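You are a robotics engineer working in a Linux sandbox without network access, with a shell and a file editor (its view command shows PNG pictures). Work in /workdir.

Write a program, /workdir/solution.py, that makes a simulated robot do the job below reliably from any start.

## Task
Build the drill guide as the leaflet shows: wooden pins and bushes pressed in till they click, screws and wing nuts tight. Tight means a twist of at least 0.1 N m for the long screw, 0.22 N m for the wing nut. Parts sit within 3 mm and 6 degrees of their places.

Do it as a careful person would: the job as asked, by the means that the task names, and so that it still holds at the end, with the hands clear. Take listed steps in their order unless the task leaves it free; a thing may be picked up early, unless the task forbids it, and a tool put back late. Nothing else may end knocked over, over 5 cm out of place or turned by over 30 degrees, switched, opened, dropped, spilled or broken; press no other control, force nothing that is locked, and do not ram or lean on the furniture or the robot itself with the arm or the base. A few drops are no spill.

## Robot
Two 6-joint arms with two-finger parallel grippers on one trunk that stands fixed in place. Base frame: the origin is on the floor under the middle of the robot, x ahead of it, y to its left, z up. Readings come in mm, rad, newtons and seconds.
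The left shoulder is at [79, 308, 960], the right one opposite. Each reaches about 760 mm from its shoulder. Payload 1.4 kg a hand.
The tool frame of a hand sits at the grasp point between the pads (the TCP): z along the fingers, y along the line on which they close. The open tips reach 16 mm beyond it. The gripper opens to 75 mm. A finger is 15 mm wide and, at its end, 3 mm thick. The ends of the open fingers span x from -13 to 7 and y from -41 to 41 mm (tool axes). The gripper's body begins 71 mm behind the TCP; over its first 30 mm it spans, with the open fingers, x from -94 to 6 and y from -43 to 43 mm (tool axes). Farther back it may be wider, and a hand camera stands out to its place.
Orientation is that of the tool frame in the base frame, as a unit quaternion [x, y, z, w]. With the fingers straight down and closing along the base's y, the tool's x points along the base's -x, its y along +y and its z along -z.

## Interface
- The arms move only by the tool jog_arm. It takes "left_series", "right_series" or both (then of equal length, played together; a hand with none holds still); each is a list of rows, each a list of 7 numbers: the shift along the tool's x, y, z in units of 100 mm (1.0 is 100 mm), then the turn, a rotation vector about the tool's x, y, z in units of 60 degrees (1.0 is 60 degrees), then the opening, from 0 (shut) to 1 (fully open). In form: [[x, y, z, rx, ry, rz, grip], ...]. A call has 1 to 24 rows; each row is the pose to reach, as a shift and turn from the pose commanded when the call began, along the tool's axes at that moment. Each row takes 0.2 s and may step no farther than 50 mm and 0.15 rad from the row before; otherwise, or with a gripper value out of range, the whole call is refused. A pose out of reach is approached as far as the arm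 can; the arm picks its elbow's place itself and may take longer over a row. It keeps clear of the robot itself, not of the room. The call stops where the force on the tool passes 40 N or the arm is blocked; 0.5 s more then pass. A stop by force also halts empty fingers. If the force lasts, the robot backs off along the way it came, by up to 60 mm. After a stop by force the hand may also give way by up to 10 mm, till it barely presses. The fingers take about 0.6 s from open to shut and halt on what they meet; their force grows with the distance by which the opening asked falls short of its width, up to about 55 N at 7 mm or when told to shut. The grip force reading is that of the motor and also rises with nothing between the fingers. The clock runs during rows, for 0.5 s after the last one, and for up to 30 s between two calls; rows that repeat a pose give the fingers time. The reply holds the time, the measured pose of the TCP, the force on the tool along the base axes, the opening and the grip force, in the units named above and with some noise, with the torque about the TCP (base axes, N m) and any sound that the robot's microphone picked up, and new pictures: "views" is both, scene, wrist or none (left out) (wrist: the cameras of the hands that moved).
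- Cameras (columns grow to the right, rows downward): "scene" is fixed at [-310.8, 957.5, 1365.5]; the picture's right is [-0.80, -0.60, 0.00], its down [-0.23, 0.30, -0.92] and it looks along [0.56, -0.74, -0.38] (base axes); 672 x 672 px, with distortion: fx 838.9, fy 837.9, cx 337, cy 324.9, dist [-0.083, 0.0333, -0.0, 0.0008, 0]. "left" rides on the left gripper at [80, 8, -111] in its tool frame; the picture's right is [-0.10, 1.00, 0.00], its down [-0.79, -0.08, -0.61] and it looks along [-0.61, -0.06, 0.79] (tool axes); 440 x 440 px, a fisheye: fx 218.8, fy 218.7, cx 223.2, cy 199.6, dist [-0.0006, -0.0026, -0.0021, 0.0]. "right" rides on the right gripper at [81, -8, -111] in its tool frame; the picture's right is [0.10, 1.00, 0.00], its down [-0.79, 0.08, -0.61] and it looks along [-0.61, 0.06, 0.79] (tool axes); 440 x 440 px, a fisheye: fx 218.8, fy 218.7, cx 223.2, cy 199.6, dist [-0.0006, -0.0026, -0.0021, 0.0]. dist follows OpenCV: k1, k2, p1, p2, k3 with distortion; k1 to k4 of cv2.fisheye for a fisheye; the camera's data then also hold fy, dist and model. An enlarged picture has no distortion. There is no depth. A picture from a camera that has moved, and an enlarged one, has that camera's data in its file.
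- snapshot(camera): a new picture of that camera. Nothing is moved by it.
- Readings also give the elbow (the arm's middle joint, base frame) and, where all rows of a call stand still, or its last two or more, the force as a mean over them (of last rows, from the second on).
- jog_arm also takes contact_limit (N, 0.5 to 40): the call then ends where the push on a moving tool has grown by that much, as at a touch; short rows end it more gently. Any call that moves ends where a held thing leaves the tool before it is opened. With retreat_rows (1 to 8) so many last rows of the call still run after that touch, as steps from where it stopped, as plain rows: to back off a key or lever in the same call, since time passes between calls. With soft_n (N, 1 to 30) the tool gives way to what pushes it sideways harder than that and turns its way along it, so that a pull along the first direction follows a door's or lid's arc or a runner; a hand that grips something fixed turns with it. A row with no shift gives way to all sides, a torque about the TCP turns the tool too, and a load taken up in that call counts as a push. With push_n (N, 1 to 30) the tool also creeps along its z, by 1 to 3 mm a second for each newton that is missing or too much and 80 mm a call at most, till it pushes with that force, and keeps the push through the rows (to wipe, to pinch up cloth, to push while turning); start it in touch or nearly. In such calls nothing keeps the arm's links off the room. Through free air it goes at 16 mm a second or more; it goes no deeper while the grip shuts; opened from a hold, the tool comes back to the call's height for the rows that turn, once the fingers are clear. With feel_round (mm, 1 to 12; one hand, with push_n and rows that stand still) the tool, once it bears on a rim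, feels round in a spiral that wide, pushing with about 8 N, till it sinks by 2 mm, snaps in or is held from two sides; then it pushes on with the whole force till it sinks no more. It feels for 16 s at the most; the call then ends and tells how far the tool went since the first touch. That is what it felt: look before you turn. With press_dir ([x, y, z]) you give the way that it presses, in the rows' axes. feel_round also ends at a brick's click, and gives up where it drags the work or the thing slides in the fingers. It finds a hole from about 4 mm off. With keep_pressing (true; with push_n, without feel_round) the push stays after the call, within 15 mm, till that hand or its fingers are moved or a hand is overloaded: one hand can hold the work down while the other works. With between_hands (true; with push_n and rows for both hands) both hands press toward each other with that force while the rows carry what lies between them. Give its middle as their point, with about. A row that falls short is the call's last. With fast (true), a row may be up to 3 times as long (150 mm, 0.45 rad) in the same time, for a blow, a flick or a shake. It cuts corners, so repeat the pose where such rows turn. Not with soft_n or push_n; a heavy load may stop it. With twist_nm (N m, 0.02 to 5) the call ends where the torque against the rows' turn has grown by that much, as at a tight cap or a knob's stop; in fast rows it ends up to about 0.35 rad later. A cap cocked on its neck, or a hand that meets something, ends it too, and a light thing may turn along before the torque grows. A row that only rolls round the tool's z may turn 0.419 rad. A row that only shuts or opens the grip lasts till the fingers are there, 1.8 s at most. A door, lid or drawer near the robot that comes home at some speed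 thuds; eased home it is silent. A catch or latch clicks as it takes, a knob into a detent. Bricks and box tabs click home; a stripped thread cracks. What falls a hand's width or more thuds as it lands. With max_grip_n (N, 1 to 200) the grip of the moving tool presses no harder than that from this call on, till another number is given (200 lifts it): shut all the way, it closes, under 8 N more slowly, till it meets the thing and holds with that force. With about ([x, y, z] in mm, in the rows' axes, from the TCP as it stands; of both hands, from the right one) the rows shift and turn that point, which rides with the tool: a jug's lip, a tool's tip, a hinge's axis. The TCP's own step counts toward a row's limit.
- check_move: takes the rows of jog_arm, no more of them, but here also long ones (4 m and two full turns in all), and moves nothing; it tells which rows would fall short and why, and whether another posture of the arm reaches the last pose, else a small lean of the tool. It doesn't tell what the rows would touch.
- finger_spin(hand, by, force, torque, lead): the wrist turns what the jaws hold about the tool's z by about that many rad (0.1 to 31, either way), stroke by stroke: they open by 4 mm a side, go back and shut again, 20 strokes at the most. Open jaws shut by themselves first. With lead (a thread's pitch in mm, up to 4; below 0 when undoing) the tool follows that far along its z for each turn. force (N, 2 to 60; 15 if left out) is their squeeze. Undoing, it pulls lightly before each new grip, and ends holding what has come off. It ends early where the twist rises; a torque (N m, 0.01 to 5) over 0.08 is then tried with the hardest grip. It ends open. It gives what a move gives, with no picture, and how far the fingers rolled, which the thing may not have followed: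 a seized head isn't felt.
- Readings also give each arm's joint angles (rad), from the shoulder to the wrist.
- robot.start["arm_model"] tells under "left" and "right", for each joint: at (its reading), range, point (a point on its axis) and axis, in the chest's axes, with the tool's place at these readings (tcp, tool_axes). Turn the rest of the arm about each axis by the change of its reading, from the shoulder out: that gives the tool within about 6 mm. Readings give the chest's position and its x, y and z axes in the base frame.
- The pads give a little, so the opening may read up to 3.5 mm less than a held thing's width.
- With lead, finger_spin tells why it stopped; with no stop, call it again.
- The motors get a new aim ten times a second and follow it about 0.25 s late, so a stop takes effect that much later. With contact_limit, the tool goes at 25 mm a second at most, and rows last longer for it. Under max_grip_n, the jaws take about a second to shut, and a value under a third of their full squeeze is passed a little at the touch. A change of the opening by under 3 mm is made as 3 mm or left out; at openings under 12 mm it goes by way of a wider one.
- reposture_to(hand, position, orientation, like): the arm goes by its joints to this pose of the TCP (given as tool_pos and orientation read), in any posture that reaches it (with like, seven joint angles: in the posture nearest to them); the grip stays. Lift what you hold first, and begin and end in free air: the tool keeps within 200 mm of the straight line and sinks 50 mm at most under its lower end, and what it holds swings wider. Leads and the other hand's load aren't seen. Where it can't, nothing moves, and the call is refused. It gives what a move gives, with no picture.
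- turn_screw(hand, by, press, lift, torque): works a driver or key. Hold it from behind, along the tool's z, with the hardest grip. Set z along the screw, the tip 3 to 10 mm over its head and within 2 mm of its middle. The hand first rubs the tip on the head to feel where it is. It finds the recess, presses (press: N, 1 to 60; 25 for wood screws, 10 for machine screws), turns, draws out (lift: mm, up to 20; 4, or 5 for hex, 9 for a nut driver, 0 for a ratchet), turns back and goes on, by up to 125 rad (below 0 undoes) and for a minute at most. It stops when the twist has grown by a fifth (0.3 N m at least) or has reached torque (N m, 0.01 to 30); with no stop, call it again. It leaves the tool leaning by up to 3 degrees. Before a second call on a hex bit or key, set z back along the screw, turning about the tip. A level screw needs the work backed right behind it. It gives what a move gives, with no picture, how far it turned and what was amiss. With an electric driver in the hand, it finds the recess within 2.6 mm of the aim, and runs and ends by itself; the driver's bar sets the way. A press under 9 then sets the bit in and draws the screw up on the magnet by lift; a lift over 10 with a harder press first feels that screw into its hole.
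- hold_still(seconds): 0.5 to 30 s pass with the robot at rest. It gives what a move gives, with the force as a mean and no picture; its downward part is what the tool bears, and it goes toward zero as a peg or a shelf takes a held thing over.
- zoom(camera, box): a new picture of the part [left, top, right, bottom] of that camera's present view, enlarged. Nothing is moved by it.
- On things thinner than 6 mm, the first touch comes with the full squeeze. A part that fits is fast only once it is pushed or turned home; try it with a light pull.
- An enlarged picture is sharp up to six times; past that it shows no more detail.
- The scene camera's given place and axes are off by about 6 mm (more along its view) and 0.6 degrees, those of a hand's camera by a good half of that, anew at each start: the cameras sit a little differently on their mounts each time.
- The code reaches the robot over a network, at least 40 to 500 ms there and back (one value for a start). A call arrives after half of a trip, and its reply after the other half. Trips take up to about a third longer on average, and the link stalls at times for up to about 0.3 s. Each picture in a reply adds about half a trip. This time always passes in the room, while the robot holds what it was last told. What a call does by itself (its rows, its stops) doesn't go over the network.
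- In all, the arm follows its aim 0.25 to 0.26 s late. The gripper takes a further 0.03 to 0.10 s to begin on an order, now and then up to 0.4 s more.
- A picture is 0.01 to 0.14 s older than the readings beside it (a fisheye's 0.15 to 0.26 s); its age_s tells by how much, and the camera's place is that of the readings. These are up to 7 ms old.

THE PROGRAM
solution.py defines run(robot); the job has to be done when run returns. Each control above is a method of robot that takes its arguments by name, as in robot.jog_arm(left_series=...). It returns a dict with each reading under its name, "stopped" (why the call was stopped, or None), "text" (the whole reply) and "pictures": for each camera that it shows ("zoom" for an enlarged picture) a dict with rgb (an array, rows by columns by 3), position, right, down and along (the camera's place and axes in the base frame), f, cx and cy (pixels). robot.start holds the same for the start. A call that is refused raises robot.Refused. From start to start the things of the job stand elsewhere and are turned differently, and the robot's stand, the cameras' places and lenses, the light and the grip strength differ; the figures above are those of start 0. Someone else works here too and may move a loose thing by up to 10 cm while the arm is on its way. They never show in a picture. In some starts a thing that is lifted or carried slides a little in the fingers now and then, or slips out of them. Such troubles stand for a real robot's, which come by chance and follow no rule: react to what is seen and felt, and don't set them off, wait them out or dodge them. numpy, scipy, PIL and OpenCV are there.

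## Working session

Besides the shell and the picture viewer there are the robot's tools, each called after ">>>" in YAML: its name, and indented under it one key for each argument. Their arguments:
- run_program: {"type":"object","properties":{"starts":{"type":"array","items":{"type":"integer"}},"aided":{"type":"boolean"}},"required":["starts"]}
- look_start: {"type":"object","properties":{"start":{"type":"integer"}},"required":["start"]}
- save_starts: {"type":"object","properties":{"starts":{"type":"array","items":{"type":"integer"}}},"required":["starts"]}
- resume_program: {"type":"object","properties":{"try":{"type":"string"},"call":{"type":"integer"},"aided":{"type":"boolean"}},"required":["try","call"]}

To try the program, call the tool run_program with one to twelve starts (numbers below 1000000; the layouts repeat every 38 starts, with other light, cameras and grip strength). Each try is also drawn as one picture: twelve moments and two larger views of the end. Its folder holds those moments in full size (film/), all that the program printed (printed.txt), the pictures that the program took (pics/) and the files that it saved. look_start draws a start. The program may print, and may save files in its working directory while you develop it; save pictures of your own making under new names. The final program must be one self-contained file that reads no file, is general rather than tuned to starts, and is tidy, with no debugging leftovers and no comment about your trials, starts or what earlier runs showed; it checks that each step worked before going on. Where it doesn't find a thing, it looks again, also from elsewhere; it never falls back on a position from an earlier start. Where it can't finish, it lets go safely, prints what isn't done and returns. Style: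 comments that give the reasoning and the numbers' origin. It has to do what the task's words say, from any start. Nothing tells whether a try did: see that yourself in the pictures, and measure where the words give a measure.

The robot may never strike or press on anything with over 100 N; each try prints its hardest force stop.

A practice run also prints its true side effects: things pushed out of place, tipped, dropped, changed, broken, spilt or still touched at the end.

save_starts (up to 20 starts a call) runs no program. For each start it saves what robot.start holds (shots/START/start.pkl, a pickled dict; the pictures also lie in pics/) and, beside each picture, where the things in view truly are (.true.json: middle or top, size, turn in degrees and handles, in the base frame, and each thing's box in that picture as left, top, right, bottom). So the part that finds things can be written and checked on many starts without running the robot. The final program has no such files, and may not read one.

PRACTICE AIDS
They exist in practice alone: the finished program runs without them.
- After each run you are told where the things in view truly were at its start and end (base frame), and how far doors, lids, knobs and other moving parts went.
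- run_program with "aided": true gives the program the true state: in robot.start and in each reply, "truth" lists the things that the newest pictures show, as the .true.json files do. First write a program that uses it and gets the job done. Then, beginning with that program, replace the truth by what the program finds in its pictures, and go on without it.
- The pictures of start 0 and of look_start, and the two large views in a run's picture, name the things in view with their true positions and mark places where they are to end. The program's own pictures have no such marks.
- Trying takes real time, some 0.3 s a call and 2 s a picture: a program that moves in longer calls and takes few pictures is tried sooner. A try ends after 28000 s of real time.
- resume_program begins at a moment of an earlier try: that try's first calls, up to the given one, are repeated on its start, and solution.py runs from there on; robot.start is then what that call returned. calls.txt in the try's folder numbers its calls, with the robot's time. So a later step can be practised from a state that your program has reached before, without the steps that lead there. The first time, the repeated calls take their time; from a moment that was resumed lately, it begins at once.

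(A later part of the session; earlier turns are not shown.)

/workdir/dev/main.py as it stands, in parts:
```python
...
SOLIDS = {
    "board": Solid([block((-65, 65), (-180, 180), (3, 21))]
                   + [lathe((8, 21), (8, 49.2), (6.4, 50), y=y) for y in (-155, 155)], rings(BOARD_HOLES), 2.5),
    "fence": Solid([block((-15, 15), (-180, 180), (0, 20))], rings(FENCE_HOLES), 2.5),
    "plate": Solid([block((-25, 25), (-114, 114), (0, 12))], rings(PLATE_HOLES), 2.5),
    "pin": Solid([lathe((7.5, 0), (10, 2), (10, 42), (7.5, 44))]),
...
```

```bash
cd /workdir && grep -n "def choose_grasp" -A40 src/65_grasps.py | cut -d- -f2-; grep -n "def __init__(self, robot)" -A10 src/50_cell.py | cut -d- -f2-; grep -n "def grip" -A12 src/30_arm.py | cut -d- -f2-; grep -n "def relax" -A8 src/30_arm.py | cut -d- -f2-; grep -n "look_at(\|find_parts(\|wiggle(" src/*.py | cut -c1-150; python - <<'E'
import sys; sys.path.insert(0,'dev')
from main import *
S=SOLIDS['wing nut']
for t in range(112,128,2):
    R=Rotation.from_euler('Y',t,degrees=True).as_matrix(); print(t,[round((p@R.T)[:,2].min(),2) for p in S.parts],end='; ')
E
```

```text
176:def choose_grasp(cell, thing, places, skews=(0,)):
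    """The best grasp with which a part can be both taken and put in one of the places, or None."""
    obstacles, itself = cell.obstacles(thing), Obstacles([thing], fixed=False)
    alone = Obstacles([Thing(thing.kind, np.eye(4))], fixed=False)
    tools, parts, widths, costs = candidates(thing, skews)
    floor = floor_at(cell, thing.middle[None], thing)[0]
    costs = np.where((lowest_of_hand(tools, widths, floor - TABLE) > floor) & obstacles.under_body(tools), costs, np.inf)
    # After failures, a changing preference for some heading keeps the same grasp from being tried for ever.
    costs = costs + min(thing.failures, 2) * (1 + tools[:, :2, :2].sum(2) @ circle(0.7, 0, count=5)[2 * thing.failures % 5, :2])
    priors = np.array([costs + strain(arm, tools) for arm in cell.arms])
    best, least, placing = None, np.inf, {}
    for side, i in zip(*np.unravel_index(np.argsort(priors, None), priors.shape)):
        if priors[side, i] >= least:
            break
        arm, T, width, hold = cell.arms[side], tools[i], widths[i], inverse(tools[i]) @ parts[i]
        key = (side, *np.rint(hold[:3] * (20, 20, 20, 1)).flat)
        if key not in placing and alone.clearance(place(inverse(hold), finger_points(width + 1.5))) < 0.3:
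            placing[key] = np.inf
        for extra, worse in ((10, 0), (6, 0.5), (22, 0.5), (34, 1)):
            cost, opening = priors[side, i] + worse, min(width + extra, 75)
            if cost + placing.get(key, 0) < least and itself.clearance(place(T, finger_points(opening))) > 2.4:
                cost += cramp(obstacles, arm, T, opening)
                if cost < least and key not in placing:
                    placing[key] = places.best(arm, hold, width + 6)[0]
                if cost + placing.get(key, 0) < least:
                    least = cost + placing[key]
                    best = Grasp(arm, T, opening, width, hold, least)
    return best


96:    def __init__(self, robot):
        latest = dict(robot.start)
        self.left, self.right = self.arms = [Arm(robot, name, latest) for name in ("left", "right")]
        self.things = []
        self.lane = []  # convex pieces: the board's way, which is to be kept free
        self.caution = 1.0  # the share of the margins round the hands that is kept; less where they leave no way

    def all(self, kind):
        return [thing for thing in self.things if thing.kind == kind]

    @property
284:    def grip(self, opening, **options):
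        """Moves the fingers alone and returns the opening that they reach."""
        self.opening = float(np.clip(opening, 0, 75))
        self.jog([[0.0] * 6 + [self.opening / 75]] * 3, **options)
        return self.width()

    # ---- looking

    def snapshot(self):
        return View(self, self.robot.snapshot(camera=self.name)["pictures"][self.name])

    def close_up(self, points, margin=6.0):
        """An enlarged picture that holds the given points, with a margin in mm."""
269:    def relax(self):
        """Takes the push off, so that the arm does not spring when it lets go, but stays in touch."""
        load = self.bearing() - self.free
        if load > 2:
            rest, rows = shifted(self.read_pose(), Z * FLEX * (load - 1)), int(load / 4) + 2
            self.send([blend(self.aim, rest, min((i + 1) / rows, 1)) for i in range(rows + 1)])

    def bearing(self):
        """The upward force on the tool. It is good to about 1 N; the sideways ones are not."""
src/30_arm.py:252:    def wiggle(self, *radii):
src/60_parts.py:200:def find_parts(cell, kind, count, views, on_slabs=False):
src/70_handling.py:34:def look_at(cell, arm, thing, least=SURE):
src/70_handling.py:115:    if not look_at(cell, arm, thing):
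src/75_seating.py:233:                self.arm.wiggle(5, 9)
src/80_staging.py:107:            if not look_at(cell, grasp.arm, thing):
src/85_board.py:63:    if not look_at(cell, arm, board):
src/85_board.py:77:    if not look_at(cell, arm, board):
src/88_search.py:71:        guesses = holders + [found.pose for found in find_parts(cell, thing.kind, 4, views, on_slabs=True)]
src/88_search.py:76:        if look_at(cell, look_from(cell, thing.middle, 100 if thing.kind in SLABS else 45), thing, 0.4 if thing.kind == "pin" else
src/90_job.py:19:        cell.things += find_parts(cell, kind, sum(seat.kind == kind for seat in SEATS), views)
112 [np.float64(-11.26), np.float64(-9.59), np.float64(-9.59)]; 114 [np.float64(-11.49), np.float64(-10.24), np.float64(-10.24)]; 116 [np.float64(-11.7), np.float64(-10.87), np.float64(-10.87)]; 118 [np.float64(-11.9), np.float64(-11.49), np.float64(-11.49)]; 120 [np.float64(-12.09), np.float64(-12.1), np.float64(-12.1)]; 122 [np.float64(-12.26), np.float64(-12.69), np.float64(-12.69)]; 124 [np.float64(-12.42), np.float64(-13.26), np.float64(-13.26)]; 126 [np.float64(-12.56), np.float64(-13.82), np.float64(-13.82)]; 
```

```bash
cd /workdir && wc -l src/* && cat src/10_geometry* src/20_bench* src/30_arm*
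```

```text
   199 src/10_geometry.py
    70 src/20_bench.py
   305 src/30_arm.py
   200 src/40_views.py
   155 src/45_fit.py
   226 src/50_cell.py
   215 src/55_survey.py
   217 src/60_parts.py
   205 src/65_grasps.py
   210 src/70_handling.py
   323 src/75_seating.py
   125 src/78_turning.py
   177 src/80_staging.py
   160 src/85_board.py
   122 src/88_search.py
   136 src/90_job.py
  3045 total
"""Builds the drill guide of the leaflet with two soft arms and their hand cameras."""
import copy
import functools
import itertools

import cv2
import numpy as np
from scipy.ndimage import binary_fill_holes, map_coordinates, median_filter
from scipy.optimize import least_squares
from scipy.spatial import ConvexHull
from scipy.spatial.transform import Rotation

# ======================================================================================
# Poses: 4 x 4 matrices in mm
# ======================================================================================

X, Y, Z = np.eye(3)


class Trouble(Exception):
    """A step did not work out; the text says what was seen or felt."""


class NoWay(Trouble):
    """A hand cannot get to a pose without meeting something."""


class Lost(Trouble):
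    """A part is not where it is thought to be."""

    def __init__(self, thing, how):
        super().__init__(f"the {thing.kind} {how}")
        thing.lost = True


def note(*what):  # DEV
    pass  # DEV


def unit(v):
    return v / np.maximum(np.linalg.norm(v, axis=-1, keepdims=True), 1e-12)


def turn(vector):
    return cv2.Rodrigues(np.array(vector, float))[0]


def turn_vector(axes):
    return Rotation.from_matrix(axes[:3, :3]).as_rotvec()


def pose(position=(0, 0, 0), axes=np.eye(3)):
    T = np.eye(4)
    T[:3, :3], T[:3, 3] = axes, position
    return T


def flat_pose(x, y, z, yaw=0.0):
    return pose((x, y, z), turn(Z * yaw))


def inverse(T):
    """A true inverse: with the transpose, rounding errors would triple at each update of a pose."""
    return np.linalg.inv(T)


def place(T, points):
    return np.asarray(points, float) @ T[:3, :3].T + T[:3, 3]


def shifted(T, shift):
    return pose(T[:3, 3] + shift, T[:3, :3])


def swung(T, centre, vector):
    """T turned by a rotation vector about a point."""
    R = turn(vector)
    return pose(centre + R @ (T[:3, 3] - centre), R @ T[:3, :3])


def blend(A, B, share):
    rotation = turn(turn_vector(A[:3, :3].T @ B[:3, :3]) * share)
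    return pose(A[:3, 3] + share * (B[:3, 3] - A[:3, 3]), A[:3, :3] @ rotation)


def gap(A, B):
    """Distance in mm and angle in rad between two poses."""
    cosine = (np.trace(A[:3, :3].T @ B[:3, :3]) - 1) / 2
    return np.linalg.norm(A[:3, 3] - B[:3, 3]), np.arccos(np.clip(cosine, -1, 1))


def heading(v):
    return np.arctan2(v[1], v[0])


def hand_axes(yaw, lean):
    """Tool axes with the fingers down, leant away from the camera, then turned (degrees)."""
    return turn(Z * np.radians(yaw)) @ turn(-Y * np.radians(lean)) @ np.diag([-1.0, 1.0, -1.0])


# ======================================================================================
# Solids: unions of convex pieces, with the edges that a camera would see
# ======================================================================================

def circle(radius, z, x=0.0, y=0.0, count=32):
    a = np.arange(count) * 2 * np.pi / count
    return np.c_[x + radius * np.cos(a), y + radius * np.sin(a), np.full(count, float(z))]


def lathe(*profile, x=0.0, y=0.0):
    """Corners of a turned piece, from (diameter, height) pairs."""
    return np.vstack([circle(diameter / 2, z, x, y) for diameter, z in profile])


def block(xs, ys, zs):
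    return np.array(list(itertools.product(xs, ys, zs)), float)


def faces_of(corners):
    return np.unique(ConvexHull(corners).equations.round(6), axis=0)


def skin(corners, spacing):
    """Points spread over the surface of a convex piece."""
    points = []
    for a, b, c in corners[ConvexHull(corners).simplices]:
        count = int(np.ceil(max(np.linalg.norm([b - a, c - a, c - b], axis=1)) / (spacing / 2)))
        points += [a + (b - a) * i / count + (c - a) * j / count
                   for i in range(count + 1) for j in range(count + 1 - i)]
    points = np.vstack([corners, points])
    return np.vstack([corners, points[np.unique((points / spacing).round(), axis=0, return_index=True)[1]]])


def screened(points, eye, pieces, slack=0.15):
    """Which points a convex piece (given by its faces) hides from the eye.

    The way from such a point to the eye has come in by all back faces before it leaves by a front one.
    """
    hidden, points = np.zeros(len(points), bool), np.vstack([points.T, np.ones(len(points))])
    for faces in pieces:
        end = faces[:, :3] @ eye + faces[:, 3] + slack
        front = faces[end > 0] @ points + slack
        behind = np.nonzero((front < 0).all(0))[0]
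        if len(behind):
            front, back = front[:, behind], np.maximum(faces[end <= 0] @ points[:, behind] + slack, 1e-9)
            enter = (back / (back - end[end <= 0, None])).max(0, initial=0)
            hidden[behind[enter < (front / (front - end[end > 0, None])).min(0, initial=1)]] = True
    return hidden


class Solid:
    """A shape. Holes are drawn on it as rings (x, y, z, diameter, +1 on top or -1 below)."""

    def __init__(self, pieces, rings=(), spacing=1.2):
        self.parts, self.corners = pieces, np.vstack(pieces)
        self.skin = np.vstack([skin(piece, 4 * spacing) for piece in pieces])
        self.pieces = [faces_of(piece) for piece in pieces]
        self.low, self.high = self.corners.min(0), self.corners.max(0)
        self.middle = (self.low + self.high) / 2
        self.radius = np.linalg.norm(self.corners - self.middle, axis=1).max()
        edges = []
        for piece in pieces:
            hull = ConvexHull(piece)
            for i, k in itertools.product(range(len(hull.simplices)), range(3)):
                j = hull.neighbors[i, k]
                first, second = hull.equations[[i, j], :3]
                if i < j and first @ second < 0.9999:
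                    a, b = piece[np.delete(hull.simplices[i], k)]
                    edges.append((a, b, first, second, first @ second < 0.8))
        for x, y, z, diameter, side in rings:
            rim = circle(diameter / 2, z, x, y, 20)
            edges += [(a, b, Z * side, Z * side, True) for a, b in zip(rim, np.roll(rim, 1, 0))]
        rows = []
        for a, b, first, second, sharp in edges:
            count = int(np.ceil(np.linalg.norm(b - a) / spacing))
            rows += [np.r_[a + (b - a) * (i + 0.5) / count, unit(b - a), first, second, sharp]
                     for i in range(count)]
        self.samples = np.array(rows)

    @staticmethod
    def joined(members):
        """Several (solid, pose) pairs as one shape to look for."""
        whole = copy.copy(SOLIDS["washer"])
        whole.pieces = [faces @ inverse(T) for solid, T in members for faces in solid.pieces]
        whole.samples = np.vstack([np.c_[place(T, solid.samples[:, :3]),
                                         (solid.samples[:, 3:12].reshape(-1, 3, 3) @ T[:3, :3].T).reshape(-1, 9),
                                         solid.samples[:, 12]] for solid, T in members])
        return whole

    def edges(self, eye):
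        """Points and directions on the outline and on the sharp edges that face the eye."""
        point, along, first, second = np.split(self.samples[:, :12], 4, axis=1)
        facing = [((eye - point) * normal).sum(1) > 0 for normal in (first, second)]
        seen = (facing[0] ^ facing[1]) | (facing[0] & (self.samples[:, 12] > 0))
        point, along = point[seen], along[seen]
        seen = ~screened(point, eye, self.pieces) if len(self.pieces) > 1 else slice(None)
        return point[seen], along[seen]


# ======================================================================================
# The bench and its parts, measured from pictures
# ======================================================================================
# All places are in the bench's frame, which is tied to the wooden racks that are fixed on
# the mat: x away from the robot, y to its left, z up from the floor. Where each arm stands
# in this frame is part of its calibration.

MAT = 742.0
TABLE = 730.0
MAT_X, MAT_Y = (320.0, 860.0), (-562.0, 338.0)

# Holes as (x, y, z, diameter), in the frame of what they are drilled in.
RACK_HOLES = np.array([(405, 168 + 40 * i, 756, 13) for i in range(4)]
                      + [(460, 188 + 40 * i, 756, 13) for i in range(3)]
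                      + [(525, 162, 758, 6), (525, 204, 758, 6)], float)
BOARD_HOLES = np.array([(40, y, 21, d) for y, d in ((-80, 6), (-48, 10), (48, 10), (80, 6))], float)
PLATE_HOLES = np.array([(-13, 32 * i, 12, 12.2) for i in range(-3, 4)]
                       + [(10, y, 12, d) for y, d in ((-80, 6.8), (-48, 10.6), (48, 10.6), (80, 6.8))]
                       + [(11, 0, 12, 8.6)], float)
FENCE_HOLES = np.array([(0, y, 20, d) for y, d in ((-80, 6.6), (-48, 10.6), (48, 10.6), (80, 6.6))], float)


def rings(holes):
    return [(*hole, 1) for hole in holes]


# Each part has its origin in the middle of its lowest face, and z pointing up as built in.
WING = ((6.3, 1.7), (11.5, 3.7), (19.2, 13.9), (19.2, 19.8), (12.7, 20.9), (6.7, 11.4))  # (radius, height)
BUSH = [lathe((9, 0), (11.5, 1), (11.5, 11)), lathe((18, 11), (18, 21))]
SOLIDS = {
    "board": Solid([block((-65, 65), (-180, 180), (3, 21))]
                   + [lathe((8, 21), (8, 49.2), (6.4, 50), y=y) for y in (-155, 155)], rings(BOARD_HOLES), 2.5),
    "fence": Solid([block((-15, 15), (-180, 180), (0, 20))], rings(FENCE_HOLES), 2.5),
    "plate": Solid([block((-25, 25), (-114, 114), (0, 12))], rings(PLATE_HOLES), 2.5),
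    "pin": Solid([lathe((7.5, 0), (10, 2), (10, 42), (7.5, 44))]),
    "screw": Solid([lathe((5, 0), (6, 0.8), (6, 38)), lathe((11, 38), (11, 40.5), (9, 42))]),
    "blue bush": Solid(BUSH, [(0, 0, 21, 5.7, 1), (0, 0, 0, 5.7, -1)]),
    "red bush": Solid(BUSH, [(0, 0, 21, 7.7, 1), (0, 0, 0, 7.7, -1)]),
    "stop block": Solid([block((-24.5, 24.5), (-18, 18), (0, 20))], [(0, 0, 20, 9.8, 1), (0, 0, 0, 9.8, -1)]),
    "washer": Solid([lathe((24, 0), (24, 2))], [(0, 0, 2, 8.4, 1)]),
    "wing nut": Solid([lathe((15.8, 0), (15.8, 10.5))]
                      + [np.array([(x, side * r, z) for r, z in WING for x in (-1.9, 1.9)]) for side in (-1, 1)],
                      [(0, 0, 10.5, 8.6, 1), (0, 0, 0, 8.6, -1)]),
    "index pin": Solid([lathe((6, 0), (7.7, 1.5), (7.7, 11)), lathe((12, 11), (12, 25.5)),
                        lathe((20, 25.5), (20, 36.8), (14, 41))]),
}

WEIGHTS = {"fence": 1.5, "plate": 3.0}  # N; the other parts are too light to make the arm sag

WASHER_PLACES = [(475, -362, 752), (475, -422, 752)]
HOLDERS = {"pin": [(525, 246, MAT), (525, 288, MAT)], "washer": WASHER_PLACES}  # in a rack and on pegs
SUPPORTS = [block((312, 1000), (-570, 1200), (690, TABLE)), block(MAT_X, MAT_Y, (TABLE, MAT))]
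RACKS = [block((391, 419), (148, 308), (MAT, 756)), block((446, 474), (168, 288), (MAT, 756)),
         block((511, 539), (100, 308), (MAT, 758))]
FURNITURE = RACKS + [
    *[lathe((14, MAT), (14, z), x=x, y=y) for x, y, z in WASHER_PLACES],  # the washers' pegs
    *[lathe((7, z), (7, z + 8), x=x, y=y) for x, y, z in WASHER_PLACES],
    block((625, 685), (118, 318), (MAT, 812)),  # the tool stand and its two drivers, which turn at a touch
    lathe((44, 812), (44, 955), x=655, y=178),
    lathe((68, 812), (68, 1005), x=655, y=260),
    np.vstack([block((665, 900), (-325, 100), (MAT,)), block((770, 900), (-325, 100), (1030,))]),  # the leaflet
    block((570, 650), (351, 447), (TABLE, 752)),  # the tray and the other kit behind it
    block((680, 900), (330, 480), (TABLE, 900)),
    block((-200, 1000), (-800, -595), (0, 1500)),  # the wall
]
RACK_SHAPES = Solid(RACKS, spacing=10)
BENCH = Solid(RACKS + [block(MAT_X, MAT_Y, (TABLE, MAT))] + [lathe((24, z), (24, z + 2), x=x, y=y) for x, y, z in WASHER_PLACES],
              rings(RACK_HOLES), 4)


# ======================================================================================
# The arms
# ======================================================================================

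# Joint ranges and link lengths are those of robot.start["arm_model"], written for the six
# joints that move: base yaw, shoulder, elbow, wrist pitch, wrist yaw, roll.
JOINT_LOW = np.array([-2.5, -1.536, -1.536, -1.536, -1.536, -2.059])
JOINT_HIGH = np.array([2.5, 2.059, 1.483, 1.536, 1.536, 2.059])
JOINT_AXES = np.array([Z, Y, Y, Y, Z, X])
LINKS = np.array([(20, 0, 0), (0, 0, 264), (245, 0, 60), (74, 0, 0), (0, 0, 0), (166.3, 0, -44)], float)
TOOL_AXES = np.array([[0, 0, 1.0], [0, 1, 0], [-1, 0, 0]])
STIFFNESS = np.array([72, 72, 72, 9, 8, 10.0])  # N m per rad, from pressing on the mat
FLEX = 0.25  # mm per N: by so much the readings go on down when the tool is held up
LINK_MASSES = np.array([0, 1.4, 1.0, 0.45, 0.4, 0.7])  # kg, rough: they only shape the sag


def chain(q):
    """The frame of each link at its joint, and last the tool's pose, from the arm's foot."""
    frames, R, p = [], np.eye(3), np.zeros(3)
    for angle, axis, link in zip(q, JOINT_AXES, LINKS):
        R = R @ turn(axis * angle)
        frames.append(pose(p, R))
        p = p + R @ link
    return frames + [pose(p, R @ TOOL_AXES)]


def joints_for(T):
    """Joint angles for a tool pose (or a stack of them), elbow up. Out of reach, the arm is stretched."""
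    wrist = T[..., :3, 3] - 166.3 * T[..., :3, 2] - 44 * T[..., :3, 0]
    yaw = np.arctan2(wrist[..., 1], wrist[..., 0])
    cos, sin = np.cos(yaw)[..., None], np.sin(yaw)[..., None]
    outward, sideways = cos * T[..., 0, :3] + sin * T[..., 1, :3], cos * T[..., 1, :3] - sin * T[..., 0, :3]
    side, roll = np.arcsin(np.clip(sideways[..., 2], -1, 1)), np.arctan2(sideways[..., 0], sideways[..., 1])
    pitch = np.arctan2(-T[..., 2, 2], outward[..., 2])
    out, up = np.hypot(wrist[..., 0], wrist[..., 1]) - 20 - 74 * np.cos(pitch), wrist[..., 2] + 74 * np.sin(pitch)
    upper, fore = 264, np.hypot(245, 60)
    bend = np.arccos(np.clip((out ** 2 + up ** 2 - upper ** 2 - fore ** 2) / (2 * upper * fore), -1, 1))
    shoulder = np.arctan2(out, up) - np.arctan2(fore * np.sin(bend), upper + fore * np.cos(bend))
    elbow = bend - np.arctan2(245, 60)
    return np.stack([yaw, shoulder, elbow, pitch - shoulder - elbow, side, roll], -1)


def weight_torques(q):
    """What the arm's own weight puts on each joint, N m."""
    frames = chain(q)
    origins = np.array([frame[:3, 3] for frame in frames]) / 1000
    weights = np.outer(LINK_MASSES, -9.81 * Z)
    moments = np.cross((origins[:-1] + origins[1:]) / 2, weights)
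    about_joints = np.cumsum(moments[::-1], 0)[::-1] - np.cross(origins[:-1], np.cumsum(weights[::-1], 0)[::-1])
    return np.array([frame[:3, :3] @ axis @ m for frame, axis, m in zip(frames, JOINT_AXES, about_joints)])


def levers(q):
    """How far (m) the fingertips move for one rad of each joint."""
    frames = chain(q)
    tip = place(frames[-1], 12 * Z)
    return np.array([np.cross(frame[:3, :3] @ axis, tip - frame[:3, 3]) for frame, axis in zip(frames, JOINT_AXES)]) / 1000


USUAL_TORQUES = weight_torques([0, 0.7, -0.2, 0.9, 0, 0])  # at work over the mat


def off_shelf(x, z):
    """The distance from the shelf that the arms stand on: it ends 90 mm ahead of their feet and 90 mm under them."""
    return np.hypot(np.maximum(x - 90, 0), np.maximum(z + 90, 0))


def finger_pieces(opening):
    """The two fingers as convex pieces in the tool's frame: a blunt tip, a wedge and a long heel.

    The tips end at 16 mm, but are felt to touch about 1 mm sooner.
    """
    sections = [(17, -5, 3), (-11, -30, 7.5), (-35, -54, 17), (-48, -96, 22), (-71, -96, 28)]  # z, back edge, thickness
    return [np.vstack([block((back, 6.5), side * (opening / 2 + np.array([0, thick])), (z,))
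                       for z, back, thick in piece])
            for side in (-1, 1) for piece in (sections[:2], sections[1:3], sections[2:])]


HAND_PIECES = [block((-96, 8), (-45, 45), (-88, -66)), block((-74, -14), (-30, 30), (-205, -88))]
CAMERA_PIECES = [np.array([(x, y, z) for x, z in ((82, -137), (99, -124), (87, -106), (70, -119)) for y in (-22, 22)], float),
                 block((-14, 72), (-14, 14), (-128, -116))]

# An arm's errors: its foot's place (3), joint zeros (6), sag per N m (6), the camera's seat
# (3 + 3) and the foot's tilt (2). The spreads follow the figures given for the robot.
ERROR_SPREAD = np.r_[150, 150, 3, [0.02] * 6, 1e-5, 0.0015, 0.0015, 0.008, 0.008, 1e-5,
                     [3.5] * 3, [0.007] * 3, [0.012] * 2]


class Arm:
    """One arm. Its methods take and give true poses in the bench's frame."""

    def __init__(self, robot, name, latest):
        self.robot, self.name, self.latest = robot, name, latest
        self.side = 1 if name == "left" else -1
        self.foot = np.array([60.0, 300.0 * self.side, 960.0])
        self.errors = np.zeros(len(ERROR_SPREAD))
        self.lens = {key: value for key, value in robot.start["pictures"][name].items() if key != "rgb"}
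        self.mount = inverse(self.read_pose()) @ shifted(camera_pose(self.lens), -self.foot)
        self.mat_colour = np.zeros(3)  # as this hand's camera renders it
        self.opening, self.aim = 75.0, self.read_pose()
        self.adrift = False  # then the aim is only roughly the pose that is commanded
        self.held, self.hold = None, None  # what the fingers hold, and its pose in the tool's frame
        self.span, self.taken_from = 0.0, None  # the opening with which it was taken, and how it lay
        self.free = 0.0  # the upward force that is read with nothing borne
        self.heard = ""  # the sounds that came with this arm's moves
        self.barred = []  # poses that it has failed to get to in the present step

    # ---- between readings and truth

    def read(self, what):
        return self.latest[f"{self.name}_{what}"]

    def read_pose(self):
        axes = Rotation.from_quat(self.read("orientation")).as_matrix()
        return pose(np.array(self.read("tool_pos")) - self.foot, axes)

    def base(self):
        return self.foot + self.errors[:3]

    def stand(self, errors):
        return pose(self.foot + errors[:3], turn((*errors[21:23], 0)))

    def flange(self, q, torques, errors):
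        return self.stand(errors) @ chain(q + errors[3:9] + errors[9:15] * torques)[-1]

    def seat(self, errors):
        return pose(errors[15:18], turn(errors[18:21]))

    def true_pose(self, reading):
        q = joints_for(reading)
        return self.flange(q, weight_torques(q), self.errors)

    def joints(self, T):
        """The joint readings at which the tool truly is at T."""
        q = joints_for(inverse(self.stand(self.errors)) @ T) - self.errors[3:9]
        return q - self.errors[9:15] * weight_torques(q)

    def pose(self):
        return self.true_pose(self.read_pose())

    def eye(self):
        """The camera's true pose in the tool's frame."""
        return self.mount @ self.seat(self.errors)

    def width(self):
        return self.read("gripper_width")

    def slack(self, T):
        """How far (rad) the joints stay from their limits and from a straight elbow at T.

        The wrist also has to keep off the robot's shelf and the other arm at rest; 150 mm count as 1 rad.
        """
        q = joints_for(inverse(self.stand(self.errors)) @ T)
        read = q - self.errors[3:9] - self.errors[9:15] * USUAL_TORQUES
        straight = np.minimum(q[..., 2], read[..., 2]) + np.arctan2(245, 60) - 0.25
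        x, y, z = np.moveaxis(T[..., :3, 3] - 166.3 * T[..., :3, 2] - 44 * T[..., :3, 0] - self.base(), -1, 0)
        room = np.minimum(off_shelf(x, z), np.hypot(np.maximum(x - 311, 0), np.maximum(self.side * (y - 35) + 590, 0)))
        return np.min([np.minimum(read - JOINT_LOW, JOINT_HIGH - read).min(-1), straight, (room - 50) / 150], 0)

    def is_barred(self, T):
        return any(distance < 40 and angle < 0.2 for distance, angle in (gap(T, other) for other in self.barred))

    def off_body(self, T):
        """The room (mm) that is left at T between the hand and the robot's own shelf and feet.

        check_move shows that it keeps the camera's middle 40 mm from them, and the hand, with the
        fingers wide open, 20 mm. The camera keeps 50 mm higher still, or the shelf would block its view.
        """
        x, y, z = place(self.aim_for(T), np.vstack([self.mount[:3, 3], HAND_PIECES[0], *finger_pieces(75)])).T
        z[0] -= 50
        room = np.minimum(off_shelf(x, z), np.hypot(x, y) - 50)
        return min(room[0] - 40, room[1:].min() - 20)

    # ---- moving

    def call(self, control, **arguments):
        reply = getattr(self.robot, control)(**arguments)
        self.latest.update(reply)
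        self.heard += f"{reply.get('heard') or ''} "
        if reply.get("heard"):  # DEV
            note("HEARD", reply["heard"])  # DEV
        if self.held and self.opening == 0 and abs(self.width() - self.span) > 2.5:
            self.span = self.width()
            self.anchor()
            raise Lost(self.held, "has slipped in the fingers" if self.span > 1.5 else "has slipped out of the fingers")
        return reply

    def jog(self, rows, **options):
        return self.call("jog_arm", **{f"{self.name}_series": rows}, **options)

    def send(self, aims, **options):
        """Runs through aims, given as the poses that would be read. Returns why it stopped early, if it did."""
        path = [self.aim]
        for aim in aims:
            distance, angle = gap(path[-1], aim)
            count = int(np.ceil(max(distance / 48, angle / 0.146) / (3 if options.get("fast") else 1)))
            path += [blend(path[-1], aim, i / count) for i in range(1, count)] + [aim]
        for first in range(1, len(path), 24):
            steps = inverse(self.aim) @ path[first:first + 24]
            reply = self.jog([[*(T[:3, 3] / 100).tolist(), *(turn_vector(T) / np.radians(60)).tolist(),
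                               self.opening / 75] for T in steps], **options)
            if reply["stopped"] or "out of reach" in reply["text"]:
                self.anchor()
                return reply["stopped"] or "a pose was out of reach"
            self.aim = path[first + len(steps) - 1]
        if self.adrift:
            self.anchor()
        return None

    def anchor(self):
        """Makes the present pose the commanded one, where that is no longer known."""
        try:
            self.call("reposture_to", hand=self.name, position=self.read("tool_pos"),
                      orientation=self.read("orientation"), like=self.read("joint angles"))
            self.adrift = False
        except self.robot.Refused:  # too close to the robot's own body
            self.adrift = True
        self.aim = self.read_pose()

    def aim_for(self, T, push=0.0):
        """What to aim at for the tool to be at T and to push down there (N)."""
        q = self.joints(T)
        return chain(q - levers(q) @ Z * push / STIFFNESS)[-1]

    def line(self, goal, step=20.0, swing=0.12):
        start = self.pose()
        distance, angle = gap(start, goal)
        count = int(np.ceil(max(distance / step, angle / swing, 1)))
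        return [blend(start, goal, (i + 1) / count) for i in range(count)]

    def follow(self, poses, wait=2, **options):
        """Runs through poses, bearing what is held. The rows of waiting let the arm come to rest."""
        weight = WEIGHTS.get(self.held.kind, 0) if self.held else 0
        aims = [self.aim_for(T, -weight) for T in poses]
        return self.send(aims + aims[-1:] * wait, **options)

    def aim_moved(self, shift, push=0.0):
        """The aim moved on by a shift (mm) and by more downward push (N).

        Sideways shifts go mostly to the soft wrist joints: the friction of shoulder and elbow
        would swallow them, and in touch they then change the downward push least.
        """
        arms = levers(joints_for(self.read_pose()))
        yields = arms / STIFFNESS[:, None]
        force = np.linalg.solve(arms.T @ yields, np.multiply(shift, (1, 1, 0)) / 1000) - push * Z
        return chain(joints_for(shifted(self.aim, Z * shift[2])) + yields @ force)[-1]

    def nudge(self, shift=(0, 0, 0), push=0.0, rows=1, wait=2):
        goal = self.aim_moved(shift, push)
        return self.send([blend(self.aim, goal, min((i + 1) / rows, 1)) for i in range(rows + wait)])

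    def wiggle(self, *radii):
        """Circles the aim round its place. In touch that is a sideways force of 1 N for 4 mm."""
        return self.send([self.aim_moved(point) for radius in radii for point in circle(radius, 0, count=6)] + [self.aim] * 2)

    def trim(self, goal, across=0.6, up=1.5, tries=5, most=np.inf):
        """Takes out the few mm by which friction and sag leave the tool off a pose, unless it bears over `most` N."""
        for _ in range(tries):
            miss = goal[:3, 3] - self.pose()[:3, 3]
            off = np.array([np.hypot(*miss[:2]) > across] * 2 + [abs(miss[2]) > up])
            if not off.any() or self.bearing() > most or self.nudge(np.clip(miss * off * 0.9, -6, 6)):
                break

    def rise(self, height):
        """Straight up, slowly, as the fingers or the part may still be between things. Friction swallows the first 5 mm."""
        steps = [shifted(self.pose(), Z * dz) for dz in np.arange(height + 5, 1, -4.0)[::-1]]
        self.follow([T for T in steps if self.slack(T) > 0] or [self.pose()])

    def relax(self):
        """Takes the push off, so that the arm does not spring when it lets go, but stays in touch."""
        load = self.bearing() - self.free
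        if load > 2:
            rest, rows = shifted(self.read_pose(), Z * FLEX * (load - 1)), int(load / 4) + 2
            self.send([blend(self.aim, rest, min((i + 1) / rows, 1)) for i in range(rows + 1)])

    def bearing(self):
        """The upward force on the tool. It is good to about 1 N; the sideways ones are not."""
        return self.read("contact_force")[2]

    def twist(self):
        """The torque (N m) of the roll joint. Its lag behind the aim tells that better than the reading."""
        return STIFFNESS[5] * turn_vector(inverse(self.read_pose()) @ self.aim)[2]

    def grip(self, opening, **options):
        """Moves the fingers alone and returns the opening that they reach."""
        self.opening = float(np.clip(opening, 0, 75))
        self.jog([[0.0] * 6 + [self.opening / 75]] * 3, **options)
        return self.width()

    # ---- looking

    def snapshot(self):
        return View(self, self.robot.snapshot(camera=self.name)["pictures"][self.name])

    def close_up(self, points, margin=6.0):
        """An enlarged picture that holds the given points, with a margin in mm."""
        local = place(inverse(self.pose() @ self.eye()), np.atleast_2d(points))
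        pixels = project(self.lens, local)
        half = np.ptp(pixels, axis=0).max() / 2 + margin * self.lens["f"] / np.linalg.norm(local, axis=1).min()
        half = np.clip(half, 37, 150)  # a box of 74 px is the sixfold enlargement
        centre = np.clip((pixels.min(0) + pixels.max(0)) / 2, half, 439 - half)
        box = np.r_[centre - half, centre + half].tolist()
        return View(self, self.robot.zoom(camera=self.name, box=box)["pictures"]["zoom"])
```

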